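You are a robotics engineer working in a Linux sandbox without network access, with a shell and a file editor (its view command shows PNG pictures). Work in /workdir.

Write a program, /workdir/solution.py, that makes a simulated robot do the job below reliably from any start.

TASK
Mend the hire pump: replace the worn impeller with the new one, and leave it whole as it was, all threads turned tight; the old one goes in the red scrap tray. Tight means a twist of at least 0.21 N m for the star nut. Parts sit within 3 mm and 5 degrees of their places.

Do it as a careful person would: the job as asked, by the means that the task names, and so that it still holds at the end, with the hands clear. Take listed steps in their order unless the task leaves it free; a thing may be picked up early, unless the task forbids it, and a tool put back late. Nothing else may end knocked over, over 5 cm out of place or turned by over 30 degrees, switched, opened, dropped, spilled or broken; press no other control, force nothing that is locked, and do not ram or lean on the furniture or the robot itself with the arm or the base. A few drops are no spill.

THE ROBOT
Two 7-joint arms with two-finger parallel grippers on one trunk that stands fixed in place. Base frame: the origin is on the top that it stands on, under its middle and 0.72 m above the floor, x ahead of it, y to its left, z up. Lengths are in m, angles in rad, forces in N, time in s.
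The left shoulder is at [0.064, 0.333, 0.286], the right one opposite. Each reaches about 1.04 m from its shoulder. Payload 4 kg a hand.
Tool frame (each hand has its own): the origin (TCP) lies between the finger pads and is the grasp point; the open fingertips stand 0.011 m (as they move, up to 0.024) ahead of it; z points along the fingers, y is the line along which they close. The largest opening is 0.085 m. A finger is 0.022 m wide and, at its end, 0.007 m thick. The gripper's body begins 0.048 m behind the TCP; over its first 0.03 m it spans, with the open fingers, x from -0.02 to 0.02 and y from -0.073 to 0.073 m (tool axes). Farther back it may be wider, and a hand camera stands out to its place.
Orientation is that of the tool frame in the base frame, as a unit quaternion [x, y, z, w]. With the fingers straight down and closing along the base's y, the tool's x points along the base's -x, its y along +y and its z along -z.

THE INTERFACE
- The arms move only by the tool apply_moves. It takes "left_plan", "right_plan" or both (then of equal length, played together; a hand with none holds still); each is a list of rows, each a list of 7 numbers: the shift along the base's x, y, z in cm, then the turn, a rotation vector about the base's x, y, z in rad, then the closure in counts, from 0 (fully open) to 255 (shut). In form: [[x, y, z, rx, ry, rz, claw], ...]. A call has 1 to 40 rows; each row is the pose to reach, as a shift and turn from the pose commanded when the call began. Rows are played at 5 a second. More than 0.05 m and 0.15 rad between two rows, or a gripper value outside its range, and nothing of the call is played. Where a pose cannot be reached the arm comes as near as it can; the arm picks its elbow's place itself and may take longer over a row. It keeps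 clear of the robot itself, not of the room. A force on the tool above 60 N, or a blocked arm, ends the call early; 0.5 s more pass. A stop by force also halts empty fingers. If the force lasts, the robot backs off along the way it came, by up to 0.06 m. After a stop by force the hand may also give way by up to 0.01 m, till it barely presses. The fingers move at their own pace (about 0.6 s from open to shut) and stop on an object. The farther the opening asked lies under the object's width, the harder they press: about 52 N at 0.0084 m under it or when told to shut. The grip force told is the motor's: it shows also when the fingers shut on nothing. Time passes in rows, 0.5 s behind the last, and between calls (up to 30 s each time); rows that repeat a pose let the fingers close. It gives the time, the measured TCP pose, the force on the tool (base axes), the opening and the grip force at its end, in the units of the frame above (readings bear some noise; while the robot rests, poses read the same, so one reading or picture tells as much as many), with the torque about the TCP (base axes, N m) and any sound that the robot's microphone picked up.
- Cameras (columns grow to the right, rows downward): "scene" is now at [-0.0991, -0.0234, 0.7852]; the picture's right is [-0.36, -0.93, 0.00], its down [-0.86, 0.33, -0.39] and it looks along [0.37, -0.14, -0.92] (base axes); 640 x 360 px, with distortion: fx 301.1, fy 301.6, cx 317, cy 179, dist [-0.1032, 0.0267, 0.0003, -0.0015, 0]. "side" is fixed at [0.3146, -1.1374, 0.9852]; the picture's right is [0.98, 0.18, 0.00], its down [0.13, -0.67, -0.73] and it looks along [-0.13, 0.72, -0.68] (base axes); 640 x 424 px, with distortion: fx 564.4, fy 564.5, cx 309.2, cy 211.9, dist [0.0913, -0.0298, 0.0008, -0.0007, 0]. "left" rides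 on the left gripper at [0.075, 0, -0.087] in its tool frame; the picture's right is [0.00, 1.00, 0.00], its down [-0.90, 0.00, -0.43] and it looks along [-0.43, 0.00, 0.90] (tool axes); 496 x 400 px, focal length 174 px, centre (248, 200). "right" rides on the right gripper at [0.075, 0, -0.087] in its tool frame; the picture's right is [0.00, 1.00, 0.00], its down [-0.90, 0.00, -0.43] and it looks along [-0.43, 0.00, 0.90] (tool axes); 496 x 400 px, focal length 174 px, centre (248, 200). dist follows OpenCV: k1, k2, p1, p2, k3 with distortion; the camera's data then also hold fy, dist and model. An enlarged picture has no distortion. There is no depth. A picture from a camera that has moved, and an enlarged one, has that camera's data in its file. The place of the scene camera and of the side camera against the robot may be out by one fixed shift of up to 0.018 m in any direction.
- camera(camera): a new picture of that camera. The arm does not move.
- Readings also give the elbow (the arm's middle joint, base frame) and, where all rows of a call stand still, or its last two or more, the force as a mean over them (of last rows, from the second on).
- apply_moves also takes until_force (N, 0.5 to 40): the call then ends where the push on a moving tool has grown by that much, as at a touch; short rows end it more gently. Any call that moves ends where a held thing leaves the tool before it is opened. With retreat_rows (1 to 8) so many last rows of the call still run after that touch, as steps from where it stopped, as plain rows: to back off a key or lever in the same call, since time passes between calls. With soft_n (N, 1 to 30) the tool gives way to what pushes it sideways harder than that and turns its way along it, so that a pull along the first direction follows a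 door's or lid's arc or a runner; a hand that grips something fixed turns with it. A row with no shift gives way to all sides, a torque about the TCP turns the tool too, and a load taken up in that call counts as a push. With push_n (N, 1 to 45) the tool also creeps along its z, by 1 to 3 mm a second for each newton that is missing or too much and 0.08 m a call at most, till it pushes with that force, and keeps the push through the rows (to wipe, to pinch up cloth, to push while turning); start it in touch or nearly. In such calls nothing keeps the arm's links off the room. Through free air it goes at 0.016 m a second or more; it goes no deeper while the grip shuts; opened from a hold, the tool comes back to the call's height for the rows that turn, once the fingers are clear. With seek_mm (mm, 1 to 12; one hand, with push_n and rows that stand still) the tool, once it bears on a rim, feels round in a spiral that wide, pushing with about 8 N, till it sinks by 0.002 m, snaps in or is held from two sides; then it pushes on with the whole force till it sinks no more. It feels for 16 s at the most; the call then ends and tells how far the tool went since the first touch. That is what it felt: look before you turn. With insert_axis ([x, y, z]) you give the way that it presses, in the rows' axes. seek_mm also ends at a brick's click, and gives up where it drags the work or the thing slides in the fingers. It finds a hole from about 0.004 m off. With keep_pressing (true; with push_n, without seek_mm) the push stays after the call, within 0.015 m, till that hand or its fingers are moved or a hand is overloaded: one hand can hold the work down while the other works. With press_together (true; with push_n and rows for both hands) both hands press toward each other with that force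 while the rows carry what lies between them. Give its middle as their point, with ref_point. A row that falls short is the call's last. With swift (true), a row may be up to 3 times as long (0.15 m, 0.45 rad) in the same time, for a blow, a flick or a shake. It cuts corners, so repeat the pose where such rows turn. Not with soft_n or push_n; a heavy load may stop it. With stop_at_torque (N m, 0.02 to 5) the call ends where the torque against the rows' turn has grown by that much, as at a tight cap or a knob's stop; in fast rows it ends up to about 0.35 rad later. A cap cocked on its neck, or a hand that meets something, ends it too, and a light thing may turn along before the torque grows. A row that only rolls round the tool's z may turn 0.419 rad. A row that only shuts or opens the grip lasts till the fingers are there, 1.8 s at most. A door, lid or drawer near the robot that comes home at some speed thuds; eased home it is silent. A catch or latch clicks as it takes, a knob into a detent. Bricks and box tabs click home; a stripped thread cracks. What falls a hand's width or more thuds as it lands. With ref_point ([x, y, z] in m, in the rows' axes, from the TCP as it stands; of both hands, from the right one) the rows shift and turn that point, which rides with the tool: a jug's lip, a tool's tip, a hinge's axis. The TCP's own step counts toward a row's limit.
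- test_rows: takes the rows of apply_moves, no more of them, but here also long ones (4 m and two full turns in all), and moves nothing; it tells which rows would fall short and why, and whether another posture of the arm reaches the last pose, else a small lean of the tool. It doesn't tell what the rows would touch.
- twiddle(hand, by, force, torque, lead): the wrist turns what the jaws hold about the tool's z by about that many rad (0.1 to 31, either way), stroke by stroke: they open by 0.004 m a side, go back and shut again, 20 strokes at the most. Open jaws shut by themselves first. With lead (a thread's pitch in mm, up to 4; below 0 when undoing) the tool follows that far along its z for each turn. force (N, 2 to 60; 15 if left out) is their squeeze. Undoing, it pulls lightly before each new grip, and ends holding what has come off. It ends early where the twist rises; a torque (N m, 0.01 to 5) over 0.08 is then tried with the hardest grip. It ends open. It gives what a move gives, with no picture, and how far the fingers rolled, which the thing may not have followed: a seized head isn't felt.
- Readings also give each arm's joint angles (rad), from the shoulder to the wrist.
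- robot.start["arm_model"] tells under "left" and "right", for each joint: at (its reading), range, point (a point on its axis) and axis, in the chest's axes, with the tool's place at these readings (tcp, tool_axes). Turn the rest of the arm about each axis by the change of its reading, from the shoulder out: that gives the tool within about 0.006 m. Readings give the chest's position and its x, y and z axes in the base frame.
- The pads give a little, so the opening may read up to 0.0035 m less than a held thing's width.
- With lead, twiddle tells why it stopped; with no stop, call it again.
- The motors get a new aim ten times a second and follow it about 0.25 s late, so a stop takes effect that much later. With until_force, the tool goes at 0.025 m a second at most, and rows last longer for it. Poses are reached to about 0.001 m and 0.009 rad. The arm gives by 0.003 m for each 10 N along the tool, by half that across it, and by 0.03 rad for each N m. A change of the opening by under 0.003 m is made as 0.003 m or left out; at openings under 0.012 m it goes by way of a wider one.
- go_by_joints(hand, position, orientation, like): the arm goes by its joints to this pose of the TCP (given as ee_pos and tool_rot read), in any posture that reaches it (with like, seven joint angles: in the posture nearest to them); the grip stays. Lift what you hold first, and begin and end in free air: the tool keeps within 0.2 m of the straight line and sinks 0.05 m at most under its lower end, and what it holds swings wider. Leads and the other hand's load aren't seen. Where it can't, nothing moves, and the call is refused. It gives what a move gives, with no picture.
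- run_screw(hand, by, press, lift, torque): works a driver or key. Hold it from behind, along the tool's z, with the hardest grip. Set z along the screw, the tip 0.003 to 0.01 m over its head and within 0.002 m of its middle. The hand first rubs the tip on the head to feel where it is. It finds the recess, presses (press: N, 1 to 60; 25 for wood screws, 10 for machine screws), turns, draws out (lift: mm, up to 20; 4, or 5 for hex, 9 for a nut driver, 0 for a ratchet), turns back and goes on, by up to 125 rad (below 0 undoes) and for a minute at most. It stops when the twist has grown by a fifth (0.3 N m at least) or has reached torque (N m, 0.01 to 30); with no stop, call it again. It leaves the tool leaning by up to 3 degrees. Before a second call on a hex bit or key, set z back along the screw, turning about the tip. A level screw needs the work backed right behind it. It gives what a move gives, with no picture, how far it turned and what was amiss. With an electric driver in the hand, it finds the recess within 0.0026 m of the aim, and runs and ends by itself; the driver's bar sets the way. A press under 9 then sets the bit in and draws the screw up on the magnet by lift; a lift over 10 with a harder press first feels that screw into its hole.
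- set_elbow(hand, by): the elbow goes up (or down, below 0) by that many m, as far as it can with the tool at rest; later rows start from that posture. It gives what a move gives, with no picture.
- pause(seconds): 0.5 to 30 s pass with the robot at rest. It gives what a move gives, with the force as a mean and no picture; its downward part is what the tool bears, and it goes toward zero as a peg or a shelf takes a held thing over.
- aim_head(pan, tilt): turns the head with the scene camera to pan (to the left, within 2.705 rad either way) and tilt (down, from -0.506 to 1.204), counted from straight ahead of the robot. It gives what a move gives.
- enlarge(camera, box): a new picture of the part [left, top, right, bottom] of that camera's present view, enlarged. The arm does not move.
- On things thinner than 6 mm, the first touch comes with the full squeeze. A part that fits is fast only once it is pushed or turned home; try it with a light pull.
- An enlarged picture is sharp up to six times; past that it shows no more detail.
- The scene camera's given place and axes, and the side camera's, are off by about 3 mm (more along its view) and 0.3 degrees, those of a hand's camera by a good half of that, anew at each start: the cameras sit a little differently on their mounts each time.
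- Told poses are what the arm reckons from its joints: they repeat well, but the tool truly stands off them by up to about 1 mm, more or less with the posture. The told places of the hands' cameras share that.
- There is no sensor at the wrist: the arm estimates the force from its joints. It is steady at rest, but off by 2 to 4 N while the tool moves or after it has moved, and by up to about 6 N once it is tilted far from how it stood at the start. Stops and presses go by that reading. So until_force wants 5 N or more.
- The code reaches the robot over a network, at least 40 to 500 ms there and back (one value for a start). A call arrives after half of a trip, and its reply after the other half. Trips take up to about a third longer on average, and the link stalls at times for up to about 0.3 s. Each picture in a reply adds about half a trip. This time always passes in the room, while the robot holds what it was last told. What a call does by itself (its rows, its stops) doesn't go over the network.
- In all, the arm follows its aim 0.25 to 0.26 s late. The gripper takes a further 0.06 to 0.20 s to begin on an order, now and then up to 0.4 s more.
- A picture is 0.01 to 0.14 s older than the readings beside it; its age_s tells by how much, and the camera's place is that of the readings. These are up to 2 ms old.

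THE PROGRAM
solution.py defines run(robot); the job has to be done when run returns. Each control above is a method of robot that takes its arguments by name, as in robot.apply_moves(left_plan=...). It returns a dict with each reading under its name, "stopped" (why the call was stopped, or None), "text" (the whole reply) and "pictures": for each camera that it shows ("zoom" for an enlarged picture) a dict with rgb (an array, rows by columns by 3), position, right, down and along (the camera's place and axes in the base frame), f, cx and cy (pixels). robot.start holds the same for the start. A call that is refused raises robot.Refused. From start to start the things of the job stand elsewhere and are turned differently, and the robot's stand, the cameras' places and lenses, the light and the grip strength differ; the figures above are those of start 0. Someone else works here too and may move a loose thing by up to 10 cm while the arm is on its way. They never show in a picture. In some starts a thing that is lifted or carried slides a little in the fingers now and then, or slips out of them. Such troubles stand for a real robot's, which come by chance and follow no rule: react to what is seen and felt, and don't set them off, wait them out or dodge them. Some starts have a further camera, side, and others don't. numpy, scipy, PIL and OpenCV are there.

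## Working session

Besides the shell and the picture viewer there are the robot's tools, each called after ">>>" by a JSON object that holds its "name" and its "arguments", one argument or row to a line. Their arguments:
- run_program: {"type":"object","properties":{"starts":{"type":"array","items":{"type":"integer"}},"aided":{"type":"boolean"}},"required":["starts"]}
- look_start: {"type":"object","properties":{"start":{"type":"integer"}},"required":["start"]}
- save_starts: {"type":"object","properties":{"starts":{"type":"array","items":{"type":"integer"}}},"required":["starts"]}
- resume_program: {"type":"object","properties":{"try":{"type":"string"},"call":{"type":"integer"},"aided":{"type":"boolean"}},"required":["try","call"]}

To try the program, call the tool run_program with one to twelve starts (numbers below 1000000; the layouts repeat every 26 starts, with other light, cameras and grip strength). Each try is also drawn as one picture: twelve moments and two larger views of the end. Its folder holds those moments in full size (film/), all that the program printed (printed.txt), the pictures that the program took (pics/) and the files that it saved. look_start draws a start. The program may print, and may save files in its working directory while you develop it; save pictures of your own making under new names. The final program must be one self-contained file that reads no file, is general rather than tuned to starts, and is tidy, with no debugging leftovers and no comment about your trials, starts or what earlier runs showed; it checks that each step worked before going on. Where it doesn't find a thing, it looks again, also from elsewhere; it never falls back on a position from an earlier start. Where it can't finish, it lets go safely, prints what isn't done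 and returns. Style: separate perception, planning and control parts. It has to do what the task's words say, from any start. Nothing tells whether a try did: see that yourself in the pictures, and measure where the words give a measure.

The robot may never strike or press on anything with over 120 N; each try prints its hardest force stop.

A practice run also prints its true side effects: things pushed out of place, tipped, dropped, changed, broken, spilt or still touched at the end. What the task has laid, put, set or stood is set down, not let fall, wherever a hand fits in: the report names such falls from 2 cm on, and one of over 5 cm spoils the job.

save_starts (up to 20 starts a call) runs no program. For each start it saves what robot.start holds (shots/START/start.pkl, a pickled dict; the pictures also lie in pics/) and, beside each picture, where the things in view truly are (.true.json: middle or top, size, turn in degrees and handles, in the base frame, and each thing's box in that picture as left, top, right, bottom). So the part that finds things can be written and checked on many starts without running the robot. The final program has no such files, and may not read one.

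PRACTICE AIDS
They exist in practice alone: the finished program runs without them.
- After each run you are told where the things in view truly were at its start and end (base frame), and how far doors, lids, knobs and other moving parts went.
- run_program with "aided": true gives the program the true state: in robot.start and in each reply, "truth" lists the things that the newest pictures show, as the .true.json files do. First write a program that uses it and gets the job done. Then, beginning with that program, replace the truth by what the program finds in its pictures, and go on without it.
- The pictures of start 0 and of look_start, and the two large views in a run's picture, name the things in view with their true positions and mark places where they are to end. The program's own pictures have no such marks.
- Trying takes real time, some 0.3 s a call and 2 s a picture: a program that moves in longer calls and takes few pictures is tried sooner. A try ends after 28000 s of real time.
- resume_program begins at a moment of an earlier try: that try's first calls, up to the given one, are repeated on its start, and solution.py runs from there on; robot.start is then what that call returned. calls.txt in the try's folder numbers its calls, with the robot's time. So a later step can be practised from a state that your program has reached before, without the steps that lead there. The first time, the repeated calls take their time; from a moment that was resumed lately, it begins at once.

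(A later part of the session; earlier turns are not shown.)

```bash
cd /workdir && cat src/a_geometry.py src/c_planning.py
```

```text
"""Replace the worn impeller of the hire pump and put the pump together again.

Parts: geometry, perception, planning, control, and the job itself.
Lengths are in m, angles in rad, forces in N; poses are in the robot's base frame.
"""
from copy import copy
from dataclasses import dataclass, replace
from functools import cached_property, partial
from itertools import chain, product

import cv2
import numpy as np
from scipy import ndimage
from scipy.spatial.transform import Rotation

# ================================================================== geometry

UP = np.array([0.0, 0.0, 1.0])
FINGERS_DOWN = np.diag([-1.0, 1.0, -1.0])


def wrap(angle, period=2 * np.pi):
    return (angle + period / 2) % period - period / 2


def turn(vector):
    return Rotation.from_rotvec(vector).as_matrix()


def turn_vector(matrix):
    return Rotation.from_matrix(matrix).as_rotvec()


def unit(vectors):
    return vectors / np.maximum(np.linalg.norm(vectors, axis=-1, keepdims=True), 1e-12)


class Pose:
    """A rigid placement, or a stack of them: position p and rotation matrix R."""

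    def __init__(self, p=(0.0, 0.0, 0.0), R=np.eye(3)):
        self.p = np.array(p, float)
        self.R = np.array(R, float)

    @classmethod
    def level(cls, x, y, z, yaw=0.0):
        return cls((x, y, z), turn(yaw * UP))

    @classmethod
    def stack(cls, poses):
        return cls([pose.p for pose in poses], [pose.R for pose in poses])

    @classmethod
    def every(cls, places, yaws):
        """A stack of level poses: each place with each yaw."""
        return cls(np.repeat(places, len(yaws), 0), np.tile(turn(np.outer(yaws, UP)), (len(places), 1, 1)))

    def __getitem__(self, index):
        return Pose(self.p[index], self.R[index])

    def __matmul__(self, other):
        return Pose(self.p + self.R @ other.p, self.R @ other.R)

    def inverse(self):
        return Pose(-self.R.T @ self.p, self.R.T)

    def apply(self, points):
        return np.asarray(points) @ self.R.swapaxes(-1, -2) + (self.p if self.p.ndim == 1 else self.p[:, None])

    def nudged(self, change):
        """Shifted by change[:3] and turned about its own origin by change[3:]."""
        return Pose(self.p + change[:3], turn(change[3:]) @ self.R)

    def raised(self, by):
        return Pose(self.p + by * UP, self.R)

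    def turned_about(self, point, angle):
        """Turned about the vertical line through a point."""
        spin = turn(angle * UP)
        return Pose(point + spin @ (self.p - point), spin @ self.R)

    def levelled(self, z):
        return Pose.level(self.p[0], self.p[1], z, self.yaw)

    @property
    def yaw(self):
        return np.arctan2(self.R[..., 1, 0] - self.R[..., 0, 1], self.R[..., 0, 0] + self.R[..., 1, 1])

    @property
    def tilt(self):
        return np.arccos(np.clip(self.R[2, 2], -1, 1))


def apart(a, b):
    """Horizontal distance between two poses."""
    return np.linalg.norm(a.p[:2] - b.p[:2])


@dataclass(frozen=True)
class Solid:
    """An upright cylinder in a part's frame, with an optional bore or six lobes."""
    radius: float
    foot: float
    top: float
    x: float = 0.0
    bore: float = 0.0
    lobe: float = 0.0
    rims: str = "both"

    def rim_points(self):
        """Points on the rims, their tangents, and the same points just off the surface."""
        heights = {"both": ((self.top, 1), (self.foot, -1)), "top": ((self.top, 1),), "none": ()}
        for radius, side in ((self.radius, 1), (self.bore, -1)):
            for z, face in heights[self.rims] if radius else ():
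                count = 90 if self.lobe else int(np.clip(radius / 0.0005, 20, 110))
                angle = np.linspace(0, 2 * np.pi, count, endpoint=False)
                outward = np.stack([np.cos(angle), np.sin(angle), 0 * angle], -1)
                points = outward * (radius + self.lobe * np.cos(6 * angle))[:, None] + (self.x, 0, z)
                tangents = unit(np.roll(points, -1, 0) - np.roll(points, 1, 0))
                yield points, tangents, points + 0.0002 * (side * outward + face * UP)

    def covers(self, points):
        """Whether points lie within the solid's plan."""
        x, y = points[..., 0] - self.x, points[..., 1]
        radial = np.hypot(x, y)
        return (radial >= self.bore) & (radial < self.radius + (self.lobe and self.lobe * np.cos(6 * np.arctan2(y, x))))

    def touches(self, points):
        return self.covers(points) & (points[:, 2] > self.foot - 0.0005) & (points[:, 2] < self.top + 0.0005)

    def blocks(self, points, rays):
        """Whether the solid lies on each stretch from a point along its ray."""
        rise = np.where(np.abs(rays[:, 2]) < 1e-9, 1e-9, rays[:, 2])
        near, far = np.sort(np.clip((np.array([[self.foot], [self.top]]) - points[:, 2]) / rise, 0, 1), 0)
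        nearest = -((points - (self.x, 0, 0)) * rays)[:, :2].sum(1) / np.maximum((rays[:, :2] ** 2).sum(1), 1e-12)
        stations = np.vstack([np.linspace(near, far, 7 if self.lobe else 3), np.clip(nearest, near, far)])
        return (far > near) & self.covers(points + stations[..., None] * rays).any(0)


class Shape:
    """A part as a union of solids, with the rims that show as edges in a picture.

    With a colour, given as weights of red, green and blue, only its outline in that colour counts.
    """

    def __init__(self, *solids, colour=None):
        self.solids, self.colour = solids, colour
        rims = []
        for solid in solids:
            for points, tangents, probes in solid.rim_points():
                bare = sum(other.touches(probes) * (other is not solid) for other in solids) == 0
                rims.append((points[bare], tangents[bare], probes[bare]))
        self.points, self.tangents, self.probes = (np.concatenate(column) for column in zip(*rims))
        self.radius = max(abs(solid.x) + solid.radius + solid.lobe for solid in solids)
        self.height = max(solid.top for solid in solids)

    def visible_from(self, eye):
        ways = (1,) if self.colour is None else (1, -1)
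        return ~np.any([solid.blocks(self.probes, way * (eye - self.probes)) for solid in self.solids for way in ways], 0)


def lifted(solids, by, **changes):
    return [replace(solid, foot=solid.foot + by, top=solid.top + by, **changes) for solid in solids]


# The pump's parts. Each frame has its origin under the part's middle and its x axis through the ears.
STUD_X, STUD_TOP, SHAFT_TOP, HOUSING_TOP = 0.078, 0.158, 0.138, 0.134
FLANGE_RADIUS = 0.0678


def flange(foot, top, bore=0.0, ear=0.014, hole=0.0035, rims="both"):
    ears = [Solid(ear, foot, top, x, bore=hole, rims=rims) for x in (-STUD_X, STUD_X)]
    return [Solid(FLANGE_RADIUS, foot, top, bore=bore, rims=rims)] + ears


STUDS = [Solid(0.003, HOUSING_TOP, STUD_TOP, x, rims="top") for x in (-STUD_X, STUD_X)]
HOUSING = Shape(*flange(0.11, HOUSING_TOP, bore=0.05, ear=0.013, hole=0.0, rims="top"), *STUDS)
BASKET = [Solid(0.035, 0.004, 0.030, rims="top"), Solid(0.018, 0.030, 0.048, rims="top")]
STRAINER_SHAPE = Shape(*flange(0, 0.004), *BASKET)
PUMP_LID = Shape(*lifted([Solid(FLANGE_RADIUS, 0, 0.004), *BASKET], 0.139))
WEAR_PLATE_SHAPE = Shape(*flange(0, 0.005, bore=0.017), Solid(0.024, 0.005, 0.023, bore=0.017, rims="top"))
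IMPELLER_SHAPE = Shape(Solid(0.045, 0, 0.004), Solid(0.013, 0.004, 0.036, rims="top"))
NUT_SHAPE = Shape(Solid(0.008, 0, 0.012), Solid(0.0145, 0.0118, 0.0233, lobe=0.0011), colour=(0.7, -0.7, 0.0))


@dataclass(frozen=True)
class Block:
    """An upright obstacle: a rectangle with these half-sides, grown by a radius, up to a height."""
    pose: Pose
    half: tuple
    radius: float
    top: float

    def gap(self, points):
        """Horizontal distance of points from it."""
        local = (points[..., :2] - self.pose.p[:2]) @ turn(self.pose.yaw * UP)[:2, :2]
        return np.linalg.norm(np.maximum(np.abs(local) - self.half, 0), axis=-1) - self.radius

    def distance(self, points):
        aside, above = self.gap(points), points[..., 2] - self.top
        return np.hypot(np.maximum(aside, 0), np.maximum(above, 0)) + np.minimum(np.maximum(aside, above), 0)


@dataclass(frozen=True)
class Rod:
    """An obstacle: the line between two points, grown by a radius."""
    start: tuple
    end: tuple
    radius: float

    def distance(self, points):
        along, offset = np.subtract(self.end, self.start), points - self.start
        share = np.clip(offset @ along / (along @ along), 0, 1)
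        return np.linalg.norm(offset - share[..., None] * along, axis=-1) - self.radius


@dataclass(frozen=True)
class Kind:
    """What is known of one sort of part."""
    name: str
    shape: Shape
    colour: str
    disc: tuple         # radius and height of its widest round face
    period: float       # the turn after which it looks the same, 0 if any
    grip_height: float  # of the TCP over its foot
    grip_width: float
    seat: float         # height of its foot in the pump
    entry: float        # height of its foot where it first meets its stud or shaft

    @property
    def has_ears(self):
        return self.period == np.pi

    @property
    def footprint(self):
        """Circles (x, radius) that it needs on the bench, with room for the fingers."""
        return np.array([(0, max(self.disc[0], 0.035))] + [(-STUD_X, 0.014), (STUD_X, 0.014)] * self.has_ears)

    def blocks(self, pose):
        return [Block(pose @ Pose((solid.x, 0, 0)), (0, 0), solid.radius, pose.p[2] + max(solid.top, 0.022))
                for solid in self.shape.solids]


NUT = Kind("star nut", NUT_SHAPE, "red", (0.0155, 0.021), np.pi / 3, 0.029, 0.030, 0.143, STUD_TOP)
STRAINER = Kind("strainer", STRAINER_SHAPE, "black", (FLANGE_RADIUS, 0.004), np.pi, 0.058, 0.036, 0.139, STUD_TOP)
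WEAR_PLATE = Kind("wear plate", WEAR_PLATE_SHAPE, "grey", (FLANGE_RADIUS, 0.005), np.pi, 0.031, 0.048, 0.134, STUD_TOP)
NEW_IMPELLER = Kind("new impeller", IMPELLER_SHAPE, "brass", (0.045, 0.004), 0.0, 0.046, 0.026, 0.114, SHAFT_TOP)
WORN_IMPELLER = replace(NEW_IMPELLER, name="worn impeller", colour="rust")
TRAY_HALF, TRAY_FLOOR, TRAY_RIM = (0.085, 0.07), 0.004, 0.03


def pump_blocks(pump):
    """The pump's foot, foot tabs, body, studs and outlet (on either side)."""
    return [Block(pump, (0.1, 0.085), 0, 0.015), Block(pump, (0.125, 0.012), 0, 0.02), Block(pump, (0, 0), 0.07, 0.134),
            Block(pump, (STUD_X, 0), 0.016, STUD_TOP), Block(pump, (0, 0.115), 0.02, 0.14)]


# ================================================================== planning

HOVER = 0.06
LEANS = (0.0, -0.1, 0.1, -0.2, 0.2, -0.3, 0.3, -0.45, 0.45, 0.6)
YAWS = np.arange(12) * np.pi / 6
FULL_OPENING = 0.0853


class Setback(Exception):
    """A step did not work out; it may be tried again."""


def heading(tool):
    """The compass direction of the tool's x axis, on which its camera sits."""
    return Pose(R=tool.R @ FINGERS_DOWN).yaw + np.pi


def tool_pose(place, direction, lean=0.0):
    """Fingers down at a place, the camera toward a direction, the wrist leaning toward the camera."""
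    return Pose(place, turn((direction + np.pi) * UP) @ FINGERS_DOWN @ turn((0, -lean, 0)))


def grips(kind):
    """The tool's poses in a part's frame in which it can hold the part, each with its cost."""
    for lean, side in product(LEANS[:1] if kind is NUT else LEANS, (1, -1) if kind.has_ears else (1,)):
        pad = (0, 0, kind.grip_height - 0.017 + 0.011 * abs(np.sin(lean)))
        yield tool_pose(pad, side * np.pi / 2, lean) @ Pose((0, 0, -0.017)), 2 * abs(lean) + 6 * lean ** 2


def hand_spheres(opening):
    """The gripper, its camera and the wrist as spheres (x, y, z, radius) in the tool frame, fingertips first."""
    half = opening / 2
    side = [(0, half + 0.003, 0.012, 0.012), (0, half + 0.008, -0.012, 0.015), (0, half + 0.014, -0.04, 0.02),
            (0, 0.05, -0.07, 0.024), (0.08, 0.02, -0.1, 0.028)]
    middle = [(0, 0, -0.09, 0.04), (0, 0, -0.15, 0.055), (0, 0, -0.22, 0.055), (0, 0, -0.3, 0.06)]
    return np.array([(x, sign * y, z, radius) for x, y, z, radius in side for sign in (1, -1)] + middle)


def crowding(room):
    """The cost of having only so much room."""
    return np.where(room > 0.005, 0.02 / np.clip(room, 0.005, 0.05), np.inf)


class Reach:
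    """Where one arm can hold its tool, and how it gets from pose to pose."""
    HAND, NEAREST, FARTHEST = 0.3095, 0.255, 0.722
    ROLL_LIMIT, SWING_OUT, SWING_IN = 2.75, 2.6, 1.65

    def __init__(self, shoulder):
        self.shoulder = np.array(shoulder, float)

    def wrist(self, tool):
        return tool.p - self.HAND * tool.R[..., 2]

    def swing(self, point):
        return np.arctan2(point[..., 1] - self.shoulder[1], point[..., 0] - self.shoulder[0])

    def roll(self, tool):
        """The tool's turn about the vertical from where its camera points away from the arm's base."""
        return wrap(heading(tool) - self.swing(self.wrist(tool)))

    def slack(self, tool):
        """How far a pose is from the arm's limits, in m; angles count by a lever."""
        wrist = self.wrist(tool)
        span, radial = (np.linalg.norm((wrist - self.shoulder)[..., :axes], axis=-1) for axes in (3, 2))
        outward = self.swing(wrist) * np.sign(self.shoulder[1])
        return np.min([span - self.NEAREST, self.FARTHEST - span, radial - 0.2, 0.1 * (self.ROLL_LIMIT - abs(self.roll(tool))),
                       0.1 * (self.SWING_OUT - outward), 0.3 * (self.SWING_IN + outward)], 0)

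    def route(self, start, goal, stride, step=0.135):
        """Poses from start to goal: straight, but bent round the base, and never winding the wrist past its end."""
        spin = (self.swing(self.wrist(goal)) - self.swing(self.wrist(start))) + (self.roll(goal) - self.roll(start))
        tip = turn_vector(turn(-spin * UP) @ goal.R @ start.R.T)
        share = np.linspace(0, 1, 101)
        turns = turn(np.outer(share, spin * UP)) @ turn(np.outer(share, tip)) @ start.R
        places = start.p + np.outer(share, goal.p - start.p)
        outward = (places - self.HAND * turns[:, :, 2] - self.shoulder)[:, :2]
        radial = np.linalg.norm(outward, axis=1)
        least = np.minimum(radial[0] + share * (radial[-1] - radial[0]), 0.28)
        places[:, :2] += unit(outward) * np.maximum(least - radial, 0)[:, None]
        cost = np.maximum(np.linalg.norm(np.diff(places, axis=0), axis=1) / stride,
                          np.hypot(spin, np.linalg.norm(tip)) / 100 / step)
        cost = np.concatenate([[0], np.cumsum(cost + 1e-9)])
        marks = np.interp(np.linspace(0, cost[-1], int(np.ceil(cost[-1])) + 1)[1:], cost, share)
        return Pose(np.transpose([np.interp(marks, share, column) for column in places.T]),
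                    turn(np.outer(marks, spin * UP)) @ turn(np.outer(marks, tip)) @ start.R)


@dataclass(eq=False)
class Part:
    """One of the pump's parts: where it was last known to be, and its place in the pump."""
    kind: Kind
    pose: Pose
    home: Pose
    where: str  # "pump", "bench", "tray", "hand" or "lost"


class Site:
    """What is known to stand where."""
    MAST_FOOT = Block(Pose((0.02, 0, 0)), (0.025, 0), 0.05, 0.12)
    MAST = [Rod((0.0, 0, 0.1), (-0.13, 0, 0.75), 0.04), Rod((-0.12, -0.04, 0.78), (-0.12, 0.04, 0.78), 0.07)]

    def __init__(self, shoulders):
        self.robot = [self.MAST_FOOT] + [Block(Pose((x, y, 0)), (0, 0), 0.05, z + 0.05) for x, y, z in shoulders]
        self.idle_arm, self.parts = [], []
        self.pump = self.tray = self.bench = None

    def blocks(self, but=()):
        blocks = self.robot + (pump_blocks(self.pump) if self.pump else [])
        blocks += [Block(self.tray, TRAY_HALF, 0, TRAY_RIM)] if self.tray else []
        standing = [part for part in self.parts if part not in but and part.where != "hand"]
        return blocks + [block for part in standing for block in part.kind.blocks(part.pose)]

    def clearance(self, tools, spheres, but=()):
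        """For each pose of the tool, how far the spheres on it keep from everything."""
        points = tools.apply(spheres[:, :3])
        distances = [obstacle.distance(points) for obstacle in self.blocks(but) + self.MAST + self.idle_arm]
        distances += [points[..., 2], self.bench.distance(points) if self.bench else points[..., 2] - Bench.HIGH[2]]
        return (np.min(distances, 0) - spheres[:, 3]).min(-1)

    def room(self, points, but=()):
        """How far the bench is free round each point."""
        return np.min([self.bench.room_at(points)] + [block.gap(points) for block in self.blocks(but)], 0)


@dataclass
class Spots:
    """Poses in which a part could be parked, with the circles that it would cover, their room and their cost."""
    poses: Pose
    centres: np.ndarray
    radii: np.ndarray
    room: np.ndarray
    cost: np.ndarray

    def costs_beside(self, circles):
        gaps = [(np.linalg.norm(self.centres - centre, axis=-1) - self.radii - radius).min(-1) for centre, radius in circles]
        return self.cost + crowding(np.min([self.room] + gaps, 0))


class Planner:
    """Chooses grips, parking spots, viewpoints and paths for one arm."""
    RISES = sorted(product((0, 0.02, 0.04, 0.07, 0.1, 0.14, 0.18, 0.23, 0.29), repeat=2), key=sum)

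    def __init__(self, site, reach):
        self.site, self.reach = site, reach

    def reach_costs(self, tools):
        slack = np.minimum(self.reach.slack(tools), self.reach.slack(tools.raised(HOVER)))
        return 0.4 * crowding(slack + 0.005) + 0.05 * abs(self.reach.roll(tools))

    def room_costs(self, tools, part):
        spheres = hand_spheres(part.kind.grip_width + 0.02)[4:]
        return 0.6 * crowding(np.minimum(*(self.site.clearance(tools.raised(rise), spheres, [part]) for rise in (0, HOVER))))

    def best_hold(self, part, grip, poses):
        """Of some poses of a part, the one that is easiest with a grip, and its cost. Round parts may be turned."""
        poses = Pose.stack(poses) if part.kind.has_ears else Pose.every([pose.p for pose in poses], np.arange(24) * np.pi / 12)
        costs = self.reach_costs(poses @ grip) + self.room_costs(poses @ grip, part)
        return poses[costs.argmin()], costs.min()

    def picks(self, part, targets):
        """The ways to take a part so that it can be put at one of the targets, best first: its pose, grip, target."""
        ways = []
        for grip, cost in grips(part.kind):
            (source, here), (target, there) = (self.best_hold(part, grip, poses) for poses in ([part.pose], targets))
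            ways.append((cost + here + there, source, grip, target))
        return [way[1:] for way in sorted(ways, key=lambda way: way[0]) if np.isfinite(way[0])]

    def spots(self, part, grip=None):
        site, (offsets, radii) = self.site, part.kind.footprint.T
        places = site.bench.points.reshape(-1, 3)[::2]
        places = places[(site.room(places, [part]) > radii[0] + 0.005) & (np.linalg.norm(places - site.pump.p, axis=1) < 0.6)]
        poses = Pose.every(places, YAWS)
        held = [(grip, 0.0)] if grip else [(way, cost + self.best_hold(part, way, [part.pose])[1]) for way, cost in grips(part.kind)]
        costs = np.array([cost + self.reach_costs(poses @ grip) for grip, cost in held])
        tools = Pose.stack([poses @ grip for grip, _ in held])[costs.argmin(0), np.arange(len(poses.p))]
        cost = costs.min(0) + 1.5 * np.linalg.norm(poses.p - site.pump.p, axis=1)
        feasible = np.isfinite(cost)
        cost[feasible] += self.room_costs(tools[feasible], part)
        centres = poses.apply(np.outer(offsets, (1, 0, 0)))
        room = (site.room(centres, [part]) - radii).min(-1)
        best = np.argsort((cost + crowding(room)).reshape(-1, len(YAWS)), axis=1)[:, :1 + 3 * part.kind.has_ears]
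        best = (best + len(YAWS) * np.arange(len(places))[:, None]).ravel()
        best = best[np.isfinite(cost[best] + crowding(room[best]))]
        return Spots(poses[best], centres[best], radii, room[best], cost[best])

    def parking(self, parts, grip=None):
        """A spot on the bench for each part, such that all of them fit; a part in the hand has its grip."""
        parts = sorted(parts, key=lambda part: -part.kind.shape.radius)
        options = [self.spots(part, grip) for part in parts]
        best, least = None, np.inf
        if all(len(spots.cost) for spots in options):
            order = np.argsort(options[0].costs_beside([]))
            for first in np.concatenate([order[:40], order[40::max(len(order) // 80, 1)]]):
                plan, circles, total = {}, [], 0.0
                for part, spots in zip(parts, options):
                    costs = spots.costs_beside(circles)
                    index = costs.argmin() if plan else first
                    plan[part], total = spots.poses[index], total + costs[index]
                    circles += zip(spots.centres[index], spots.radii)
                if total < least:
                    best, least = plan, total
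        if best is None:
            raise Setback("there is no room to put the parts down")
        return best

    def viewpoint(self, place, roll=0.0):
        """A free pose near a place from which the camera looks down, rolled about as asked."""
        shifts = [(x, y, z) for x, y in product(np.arange(-3, 4) * 0.07, repeat=2) for z in (0, 0.05, 0.1)]
        tools = Pose.every(place + shifts, YAWS) @ tool_pose((0, 0, 0), 0)
        costs = (0.4 * crowding(self.reach.slack(tools)) + 0.3 * abs(self.reach.roll(tools) - roll)
                 + crowding(self.site.clearance(tools, hand_spheres(FULL_OPENING)) - 0.015)
                 + 10 * np.linalg.norm(tools.p - place, axis=1))
        if not np.isfinite(costs.min()):
            raise Setback("there is no place to look from")
        return tools[costs.argmin()]

    def tour(self):
        """Places high over the bench, round the pump, that the hand can get to or near."""
        reach, places = self.reach, []
        for place in self.site.pump.apply(np.vstack([circle(0.27, 0.37, 8), (0, 0, 0.37)])):
            nearest = self.viewpoint(place).p
            if all(np.linalg.norm(nearest - other) > 0.12 for other in places):
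                places.append(nearest)
        return sorted(places, key=lambda place: -reach.swing(place) * np.sign(reach.shoulder[1]))

    def clear_above(self, tool):
        """The pose, raised as far as the open hand needs to be clear."""
        tools = Pose.stack([tool.raised(rise) for rise in np.arange(0, 0.1, 0.02)])
        return tools[np.minimum(self.site.clearance(tools, hand_spheres(FULL_OPENING)), 0.015).argmax()]

    def stroke(self, place, margin):
        """The widest free range of headings for the tool on a nut: the first and the last."""
        headings = self.reach.swing(place) + np.linspace(-2.4, 2.4, 49)
        tools = Pose.stack([tool_pose(place, direction) for direction in headings])
        free = self.site.clearance(tools, hand_spheres(0.042)[6:]) > margin
        runs, _ = ndimage.label(free)
        widest = headings[free & (runs == np.bincount(runs, free).argmax())]
        if len(widest) < 10:
            raise Setback("there is no room to turn the nut")
        return widest[0], widest[-1]

    def path(self, start, goal, spheres):
        """The corners of the lowest way from start to goal that keeps the spheres well clear: up, across and down."""
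        best, best_score = None, 0.0
        for rises in self.RISES:
            corners = start.raised(rises[0]), goal.raised(rises[1])
            route = Pose.stack([corners[0], *self.reach.route(*corners, 0.02)])
            if self.reach.slack(route).min() < min(-0.004, self.reach.slack(start) - 0.002):
                continue
            clearance = self.site.clearance(route, spheres).min()
            score = min(clearance, 0.025) - 0.005 * sum(rises)
            if score > best_score:
                best, best_score = [corners[0]] * bool(rises[0]) + [corners[1]] * bool(rises[1]) + [goal], score
            if clearance >= 0.025:
                break
        if best is None:
            raise Setback("there is no free way for the hand")
        return best
```

```bash
cd /workdir && cat src/b_perception.py
```

```text
# ================================================================ perception

def hand_boxes(opening):
    """The gripper as boxes (low corner, high corner) in its tool frame."""
    half = opening / 2
    fingers = [((-0.013, half - 0.001, -0.03), (0.013, half + 0.014, 0.026)),
               ((-0.021, half - 0.003, -0.09), (0.021, 0.08, -0.012))]
    mirrored = [((low[0], -high[1], low[2]), (high[0], -low[1], high[2])) for low, high in fingers]
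    return np.array(fingers + mirrored + [((-0.04, -0.05, -0.09), (0.04, 0.05, -0.05))])


class View:
    """A picture with its camera; for a hand's camera also the tool's pose and opening."""

    def __init__(self, picture, tool=None, opening=0.0, correction=np.zeros(6)):
        self.rgb = np.asarray(picture["rgb"])
        self.told = camera_pose(picture)
        self.focal = np.array([picture["f"], picture.get("fy", picture["f"])])
        self.centre = np.array([picture["cx"], picture["cy"]])
        self.distortion = picture.get("dist")
        self.tool, self.opening = tool, opening
        self.correct(correction)
        self.tone = cv2.GaussianBlur(np.sqrt(self.rgb.astype(np.float32) / 255), (0, 0), 0.7)

    def correct(self, correction):
        self.correction, self.camera = correction, self.told @ Pose().nudged(correction)

    def within(self, frame):
        """The same view with its poses given in another frame."""
        view, to_frame = copy(self), frame.inverse()
        view.told, view.camera, view.tool = to_frame @ self.told, to_frame @ self.camera, to_frame @ self.tool
        return view

    def project(self, points):
        local = (np.asarray(points) - self.camera.p) @ self.camera.R
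        flat = np.clip(local[..., :2] / np.maximum(local[..., 2:], 1e-3), -5, 5)
        if self.distortion is not None:
            k1, k2, p1, p2, k3 = self.distortion
            x, y = flat[..., 0], flat[..., 1]
            r2 = x * x + y * y
            scale = 1 + r2 * (k1 + r2 * (k2 + r2 * k3))
            bent = np.stack([x * scale + 2 * p1 * x * y + p2 * (r2 + 2 * x * x),
                             y * scale + p1 * (r2 + 2 * y * y) + 2 * p2 * x * y], -1)
            flat = np.where(r2[..., None] < 3, bent, 5)
        return np.where(local[..., 2:] > 1e-3, flat * self.focal + self.centre - PIXEL_ORIGIN, -1e3)

    def pixel_size(self, point):
        return max((point - self.camera.p) @ self.camera.R[:, 2], 0.02) / self.focal[0]

    def shows(self, points):
        """Whether points fall inside the picture and clear of the camera's own gripper."""
        pixels = self.project(points)
        seen = np.all((pixels > 2) & (pixels < np.array(self.rgb.shape[1::-1]) - 3), -1)
        if self.tool is not None:
            to_tool = self.tool.inverse()
            eye = to_tool.apply(self.camera.p)
            ray = to_tool.apply(points) - eye
            ray = np.where(np.abs(ray) < 1e-9, 1e-9, ray)
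            for low, high in hand_boxes(self.opening):
                a, b = (low - eye) / ray, (high - eye) / ray
                seen &= np.minimum(a, b).max(-1) >= np.minimum(np.maximum(a, b).min(-1), 1)
        return seen

    @staticmethod
    def sample(image, pixels, border=cv2.BORDER_REPLICATE):
        pixels = pixels.astype(np.float32)
        return cv2.remap(image, pixels[..., 0], pixels[..., 1], cv2.INTER_LINEAR, borderMode=border)

    @cached_property
    def hues(self):
        """Log ratios of red to green and of green to blue, and brightness, with the cast seen on wood taken out."""
        red, green, blue = np.log(cv2.GaussianBlur(self.tone, (0, 0), 0.7) + 1e-3).transpose(2, 0, 1)
        hues, cast = np.stack([red - green, green - blue], -1), np.zeros(2)
        for width in (0.07, 0.04):
            wood = (np.abs(hues - WOOD_HUE - cast).max(-1) < width) & (green > np.log(0.6))
            if wood.mean() > 0.03:
                cast = np.clip(np.median(hues[wood], 0) - WOOD_HUE, -0.055, 0.055)
        return np.dstack([hues - cast, self.tone.max(-1)])

    def mask(self, colour):
        return has_colour(self.hues, colour).astype(np.float32)

    def share(self, colour, points, of_seen=False):
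        """The share of the points, or of those in view, that show a colour."""
        seen = self.shows(points)
        coloured = has_colour(self.sample(self.hues, self.project(points)[None])[0], colour)
        return np.sum(seen & coloured) / (max(seen.sum(), 8) if of_seen else len(points))


PIXEL_ORIGIN = 0.5
WOOD_HUE = np.array([0.096, 0.129])
COLOURS = {  # ranges of View.hues
    "wood": ((0.06, 0.145), (0.075, 0.23), (0.55, 1.1)),
    "floor": ((0.0, 0.16), (0.23, 3.0), (0.55, 1.1)),
    "red": ((0.24, 3.0), (-0.2, 0.17), (0.45, 1.1)),
    "blue": ((-3.0, -0.03), (-3.0, -0.12), (0.3, 1.1)),
    "brass": ((0.02, 0.45), (0.24, 3.0), (0.3, 1.1)),
    "rust": ((0.04, 0.32), (-0.03, 0.24), (0.3, 0.78)),
    "black": ((-0.09, 0.07), (-0.16, 0.05), (0.0, 0.66)),
    "grey": ((-0.08, 0.055), (-0.15, 0.05), (0.52, 1.1)),
    "glare": ((-0.08, 0.06), (-0.06, 3.0), (0.97, 1.1)),
}


def has_colour(hues, colour):
    low, high = np.transpose(COLOURS[colour])
    within = np.all((hues > low) & (hues < high), -1)
    return within | has_colour(hues, "glare") if colour == "brass" else within


def camera_pose(picture):
    axes = np.column_stack([picture["right"], picture["down"], picture["along"]])
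    return Pose(picture["position"], turn(turn_vector(axes)))


class EdgeProfiles:
    """The edges found across a shape's visible rims in one view."""
    SAMPLES = 41

    def __init__(self, shape, pose, view, reach):
        self.view = view
        keep = shape.visible_from(pose.inverse().apply(view.camera.p)) & view.shows(pose.apply(shape.points))
        self.local = shape.points[keep]
        self.count = len(self.local)
        if not self.count:
            return
        points = pose.apply(self.local)
        self.pixels = view.project(points)
        along = unit(view.project(points + 1e-4 * shape.tangents[keep] @ pose.R.T) - self.pixels)
        self.across = along[:, ::-1] * (1, -1)
        self.scale = view.pixel_size(pose.p + shape.height / 2 * pose.R[:, 2])
        self.span = max(reach / self.scale, 3.0)
        self.offsets = np.linspace(-self.span, self.span, max(self.SAMPLES, 2 * int(self.span * 1.5) + 1))
        line = self.pixels[:, None] + self.offsets[:, None] * self.across[:, None]
        step = sum(view.sample(view.tone, line + 0.7 * self.across[:, None] + side * along[:, None])
                   - view.sample(view.tone, line - 0.7 * self.across[:, None] + side * along[:, None])
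                   for side in (-1.0, 0.0, 1.0))
        step = np.linalg.norm(step, axis=-1) if shape.colour is None else np.abs(step @ shape.colour)
        slope = ndimage.gaussian_filter1d(step / 3, 1.0, axis=1)
        crest = np.zeros(slope.shape, bool)
        crest[:, 1:-1] = (slope[:, 1:-1] >= slope[:, :-2]) & (slope[:, 1:-1] > slope[:, 2:])
        self.edges = crest * slope ** 2 / (slope ** 2 + EDGE_CONTRAST ** 2)

    def moved(self, pose):
        """How far, in pixels, each point has gone across its rim at another pose."""
        return ((self.view.project(pose.apply(self.local)) - self.pixels) * self.across).sum(-1)

    def score(self, shifts, blur):
        """Agreement with the edges for each row of shifts."""
        pitch = self.offsets[1] - self.offsets[0]
        sigma = max(blur / self.scale, 0.6) / pitch
        soft = np.minimum(ndimage.gaussian_filter1d(self.edges, sigma, axis=1, mode="constant") * sigma * 2.5, 1)
        index = np.clip(np.rint((shifts + self.span) / pitch).astype(int), 0, len(self.offsets) - 1)
        return soft[np.arange(self.count), index].sum(-1)

    def nearest(self, blur):
        """Offset and weight of the likeliest edge of each point."""
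        weights = self.edges * np.exp(-0.5 * (self.offsets / max(blur / self.scale, 0.8)) ** 2)
        return self.offsets[weights.argmax(1)], weights.max(1)


EDGE_CONTRAST = 0.025
SEARCH_CLOUD = np.random.default_rng(0).uniform(-1, 1, (1200, 6))


def pose_slopes(profiles, pose):
    return np.stack([profiles.moved(pose.nudged(1e-5 * axis)) for axis in np.eye(6)], -1) / 1e-5


def search(shape, views, pose, spread, trials=1200):
    """The pose in a box of half-widths `spread` that agrees best with the edges, and that agreement."""
    reach = max(spread[:3].max(), shape.radius * spread[3:].max())
    found = [profiles for profiles in (EdgeProfiles(shape, pose, view, 1.6 * reach) for view in views) if profiles.count]
    if not found:
        return pose, 0.0
    slopes = [pose_slopes(profiles, pose) for profiles in found]
    best = np.zeros(6)
    for size in (1.0, 0.4):
        changes = np.vstack([best, best + size * spread * SEARCH_CLOUD[:trials]])
        scores = sum(profiles.score(changes @ slope.T, max(size * reach / 6, 0.0003))
                     for profiles, slope in zip(found, slopes))
        best = changes[scores.argmax()]
    return pose.nudged(best), scores.max() / sum(profiles.count for profiles in found)


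def align(shape, views, pose, spread):
    while max(spread[:3].max(), shape.radius * spread[3:].max()) > 0.0007:
        pose, spread = search(shape, views, pose, spread)[0], 0.45 * spread
    return pose


def refine(shape, views, pose, prior, spread, mount_spread=np.zeros(6)):
    """Least-squares fit to the nearest edges. Returns the pose, the camera correction and the support.

    `spread` is how far the pose may be from `prior`; with `mount_spread` the views' common
    camera correction is solved for too. The support is the share of rim points that lie on an edge.
    """
    spread, correction, support = np.concatenate([spread, mount_spread]), views[0].correction, 0.0
    free = spread > 0
    for blur in (0.001, 0.0007, 0.0005, 0.0004, 0.0003, 0.0003):
        rows, targets, shares = [], [], []
        for view in views:
            profiles = EdgeProfiles(shape, pose, view, 3 * blur)
            if profiles.count < 12:
                continue
            offsets, weights = profiles.nearest(blur)
            slopes = pose_slopes(profiles, pose)
            lever = turn_cross(pose.p - view.camera.p)
            to_pose = -np.block([[view.told.R, -lever @ view.told.R], [np.zeros((3, 3)), view.told.R]])
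            gain = np.sqrt(weights * 60 / max(profiles.count, 60)) / max(0.0002 / profiles.scale, 0.35)
            rows.append(gain[:, None] * np.hstack([slopes, slopes @ to_pose])[:, free])
            targets.append(gain * offsets)
            shares.append(weights.mean())
        if not rows:
            return pose, correction, 0.0
        drift = np.concatenate([pose.p - prior.p, turn_vector(pose.R @ prior.R.T), correction])
        rows.append(np.diag(1 / spread[free]))
        targets.append(-drift[free] / spread[free])
        change = np.zeros(12)
        change[free] = np.linalg.lstsq(np.vstack(rows), np.concatenate(targets), rcond=None)[0]
        pose, correction, support = pose.nudged(change[:6]), correction + change[6:], np.mean(shares)
        if free[6:].any():
            for view in views:
                view.correct(correction)
    return pose, correction, support


def turn_cross(vector):
    return np.cross(np.eye(3), vector)


def fit(shape, views, guess, shift, spin=0.0, tip=(0.0, 0.0)):
    """The pose near a guess at which the shape's rims lie on the views' edges, and its support.

    It may be up to `shift` (x, y, z) away, spun about its axis by up to `spin` and tipped by up to `tip` (x, y).
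    """
    spread = np.array([*shift, *tip, spin])
    pose = align(shape, views, guess, spread * (1, 1, 1, 1, 1, 0))
    if spin:
        step = min(0.005 / shape.radius, 0.13)
        near = np.minimum(spread, (0.003, 0.003, 0.003, 0, 0, 0.7 * step))
        angles = np.linspace(-spin, spin, 2 * int(spin / step) + 3)
        pose, _ = max((search(shape, views, pose @ Pose.level(0, 0, 0, angle), near, 400) for angle in angles),
                      key=lambda result: result[1])
        pose = align(shape, views, pose, np.minimum(spread, [0.0015] * 3 + [0.0015 / shape.radius] * 3))
    pose, _, support = refine(shape, views, pose, guess, spread)
    return pose, support


class TopView:
    """A view redrawn as if seen from above, true to scale for what lies at height z."""

    def __init__(self, view, centre, half, z, cell):
        steps = np.arange(-half, half + cell / 2, cell)
        self.points = np.stack(np.meshgrid(centre[0] + steps, centre[1] + steps, [z], indexing="ij"), -1)[:, :, 0]
        self.view, self.cell = view, cell
        self.pixels = view.project(self.points)
        self.seen = view.shows(self.points)

    def mask(self, colour):
        return self.view.sample(self.view.mask(colour), self.pixels) * self.seen

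    def grid(self, radius):
        size = int(radius / self.cell) + 3
        return np.mgrid[-size:size + 1, -size:size + 1] * self.cell

    @staticmethod
    def mean_under(image, kernel):
        return cv2.filter2D(image.astype(np.float32), -1, kernel / np.abs(kernel).sum(), borderType=cv2.BORDER_CONSTANT)

    def share(self, colour, outer, inner=0.0):
        """For each cell, the share of a disc or ring round it that has the colour."""
        radial = np.hypot(*self.grid(outer))
        return self.mean_under(self.mask(colour), 1.0 * ((radial <= outer) & (radial >= inner)))

    def ring_score(self, radius):
        """For each cell, how much of a circle round it runs along edges."""
        dx, dy = np.gradient(cv2.GaussianBlur(self.view.sample(self.view.tone, self.pixels), (0, 0), 0.8), axis=(0, 1))
        gain = self.seen / ((dx * dx + dy * dy).sum(-1) + (0.6 * EDGE_CONTRAST) ** 2)
        x, y = self.grid(radius)
        ring, angle = np.exp(-0.5 * ((np.hypot(x, y) - radius) / self.cell) ** 2), 2 * np.arctan2(y, x)
        return 2 / np.pi * (self.mean_under(gain * (dx * dx - dy * dy).sum(-1), ring * np.cos(angle))
                            + self.mean_under(gain * (2 * dx * dy).sum(-1), ring * np.sin(angle)))

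    def peaks(self, score, least, count):
        """The places of the best local maxima of a score, best first."""
        crest = (score == ndimage.maximum_filter(score, int(0.025 / self.cell))) & (score > least)
        return self.points[crest][np.argsort(-score[crest])[:count]]


def circle(radius, z, count=24, x=0.0):
    angle = np.linspace(0, 2 * np.pi, count, endpoint=False)
    return np.stack([x + radius * np.cos(angle), radius * np.sin(angle), np.full(count, z)], -1)


def find_pump(view):
    """The pump's rough pose in a far view: a black disc between two red nuts, on a blue foot."""
    top = TopView(view, (0.2, 0.0), 0.8, 0.145, 0.003)
    best, best_score = None, 0.1
    for x, y, _ in top.peaks(top.share("black", 0.06) * (0.2 + top.ring_score(FLANGE_RADIUS)), 0.15, 12):
        poses = [Pose.level(x, y, 0, yaw) for yaw in np.arange(0, np.pi, 0.04)]
        red = [min(view.share("red", pose.apply(np.vstack([circle(r, 0.16, 10, side) for r in (0.005, 0.012)])))
                   for side in (-STUD_X, STUD_X)) for pose in poses]
        red = ndimage.gaussian_filter1d(red, 1.5, mode="wrap")
        pose = poses[red.argmax()]
        score = red.max() * min(1.0, 4 * view.share("blue", pose.apply(circle(0.08, 0.008, 48))))
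        if score > best_score:
            best, best_score = pose, score
    return best


def find_tray(views, near, reach):
    """The tray's pose: the place where a red rectangle of its size stands on bare wood."""
    best, best_score = None, 0.45
    for view in views:
        top = TopView(view, near, reach + 0.12, TRAY_RIM - 0.005, 0.004)
        red, wood = top.mask("red"), top.mask("wood")
        x, y = top.grid(0.14)
        for yaw in np.arange(0, np.pi, np.pi / 24):
            beyond = np.maximum(np.abs(x * np.cos(yaw) + y * np.sin(yaw)) - TRAY_HALF[0],
                                np.abs(y * np.cos(yaw) - x * np.sin(yaw)) - TRAY_HALF[1])
            score = (top.mean_under(red - 3 * wood, 1.0 * (beyond < 0))
                     - top.mean_under(red, 1.0 * ((beyond > 0) & (beyond < 0.02))))
            if score.max() > best_score:
                best_score = score.max()
                best = Pose.level(*top.points.reshape(-1, 3)[score.argmax()][:2], 0, yaw)
    return best


def measure(kind, views, guess, shift, spin=0.0, tip=(0.0, 0.0)):
    """A part's pose near a guess, or None where the views do not show it there."""
    pose, support = fit(kind.shape, views, guess, shift, min(spin, kind.period / 2), tip)
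    radius, height = kind.disc
    face = pose.apply(np.vstack([circle(share * radius, height) for share in (0.55, 0.8)]))
    coloured = max(view.share(kind.colour, face, of_seen=True) for view in views)
    return pose if support > 0.38 and coloured > 0.45 else None


def measure_held(kind, view, expected):
    """The pose of a part between the fingers, which close along its x axis, or None."""
    pose = measure(kind, [view.within(expected)], Pose(), (0.001, 0.005, 0.003), np.pi if kind is NUT else 0.2, (0.1, 0.01))
    if pose is None:
        return None
    return expected @ (pose if kind.has_ears else pose @ Pose.level(0, 0, 0, -pose.yaw))


def locate(kind, view, near, reach):
    """The poses of the parts of a kind that stand upright on the bench, within reach of a place."""
    radius, height = kind.disc
    cell = np.clip(view.pixel_size(near), reach / 200, radius / 5)
    top = TopView(view, near, reach + 1.6 * radius, height, cell)
    score = top.share(kind.colour, 0.85 * radius) * (0.3 + top.ring_score(radius))
    score *= np.minimum(top.share("wood", 1.5 * radius + 0.02, 1.5 * radius) / 0.4, 1)
    found = [measure(kind, [view], Pose.level(x, y, 0), (2 * cell + 0.002, 2 * cell + 0.002, 0), np.pi)
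             for x, y, _ in top.peaks(score, 0.15, 4)]
    return [pose for pose in found if pose is not None]


class Bench:
    """Where the bench top is bare, and which space over it may be taken by things unknown."""
    CELL, LOW, HIGH = 0.01, np.array([-0.6, -0.9, 0.0]), np.array([0.9, 0.9, 0.28])

    def __init__(self, views, known, pump):
        axes = [np.arange(low, high + 1e-6, self.CELL) for low, high in zip(self.LOW, self.HIGH)]
        points = np.stack(np.meshgrid(*axes, indexing="ij"), -1)
        self.points = points[:, :, 0]
        bare, hollow = np.zeros(points.shape[:2], bool), np.zeros(points.shape[:3], bool)
        for view in views:
            pixels = view.project(points)
            wood = cv2.morphologyEx(view.mask("wood"), cv2.MORPH_OPEN, np.ones((3, 3)))
            background = cv2.erode(cv2.morphologyEx(wood + view.mask("floor"), cv2.MORPH_CLOSE, np.ones((2, 2))), np.ones((5, 5)))
            bare |= view.sample(wood, pixels[:, :, 0], cv2.BORDER_CONSTANT) > 0.5
            hollow |= view.sample(background, pixels.reshape(len(pixels), -1, 2), cv2.BORDER_CONSTANT).reshape(hollow.shape) > 0.5
        explained = np.min([block.gap(self.points) for block in known], 0) < 0.02
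        self.bare = self.top_round(pump, bare | explained)
        self.room = (ndimage.distance_transform_edt(self.bare) - 0.5) * self.CELL
        self.taken = self.grow(hollow, explained)
        self.clearance = (ndimage.distance_transform_edt(~self.taken) - 0.5) * self.CELL

    def top_round(self, pump, bare):
        """The connected bare area round the pump, with knots and stains filled in."""
        holes, _ = ndimage.label(~bare)
        bare = bare | (np.bincount(holes.ravel()) <= 9)[holes]
        areas, _ = ndimage.label(ndimage.binary_opening(bare, iterations=2))
        return areas == areas[tuple(np.rint((pump.p - self.LOW)[:2] / self.CELL).astype(int))]

    def grow(self, hollow, explained):
        """Space that no view looked through and that rises, upright or leaning, from a covered patch of the top."""
        inside = np.zeros(self.bare.shape, np.uint8)
        cv2.fillConvexPoly(inside, cv2.convexHull(np.argwhere(self.bare)[:, ::-1].astype(np.int32)), 1)
        covered = ndimage.binary_erosion(inside, iterations=2) & ~explained & ~(self.bare & hollow[:, :, 0])
        taken = np.zeros(hollow.shape, bool)
        layer = ndimage.binary_opening(covered, np.ones((2, 2))) & ~ndimage.binary_erosion(self.bare, iterations=2)
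        for level in range(hollow.shape[2]):
            taken[:, :, level] = layer = layer & ~hollow[:, :, level]
            if level % 3:
                layer = ndimage.binary_dilation(layer, np.ones((3, 3)) if level % 3 == 1 else None)
        return taken

    def lookup(self, grid, points):
        index = np.moveaxis((points - self.LOW)[..., :grid.ndim], -1, 0) / self.CELL
        return ndimage.map_coordinates(grid, index, order=1, mode="nearest")

    def room_at(self, points):
        """How far the top is bare round each point."""
        return self.lookup(self.room, points)

    def distance(self, points):
        """How far each point is from space that may be taken."""
        return np.hypot(np.maximum(self.lookup(self.clearance, points), 0), np.maximum(points[..., 2] - self.HIGH[2], 0))


MOUNT_SPREAD = np.array([0.0015, 0.0015, 0.002, 0.0008, 0.0008, 0.0008])


def calibrate(views, rough):
    """From close views all round the whole pump: its pose and the camera's correction.

    Returns None if the views do not bear the pump out.
    """
    places = [fit(PUMP_LID, [view], rough, (0.025, 0.025, 0.005))[0].p for view in views]
    system = [np.hstack([np.eye(3)[:, :2], -view.told.R]) for view in views] + [0.2 * np.eye(5)[2:]]
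    solution = np.linalg.lstsq(np.vstack(system), np.concatenate(places + [np.zeros(3)]), rcond=None)[0]
    for view in views:
        view.correct(np.array([*solution[2:], 0, 0, 0]))
    pump = Pose.level(solution[0], solution[1], 0, rough.yaw)
    pump, correction, support = refine(PUMP_LID, views, pump, pump, (0.01, 0.01, 0, 0, 0, 0), MOUNT_SPREAD)
    nuts, supports = zip(*(fit(NUT_SHAPE, views, pump @ Pose((x, 0, 0.143)), (0.008, 0.008, 0), np.pi / 6)
                           for x in (-STUD_X, STUD_X)))
    span = nuts[1].p - nuts[0].p
    if min(support, *supports) < 0.3 or abs(np.linalg.norm(span) - 2 * STUD_X) > 0.002:
        return None
    return Pose.level(*pump.p, np.arctan2(span[1], span[0])), correction
```

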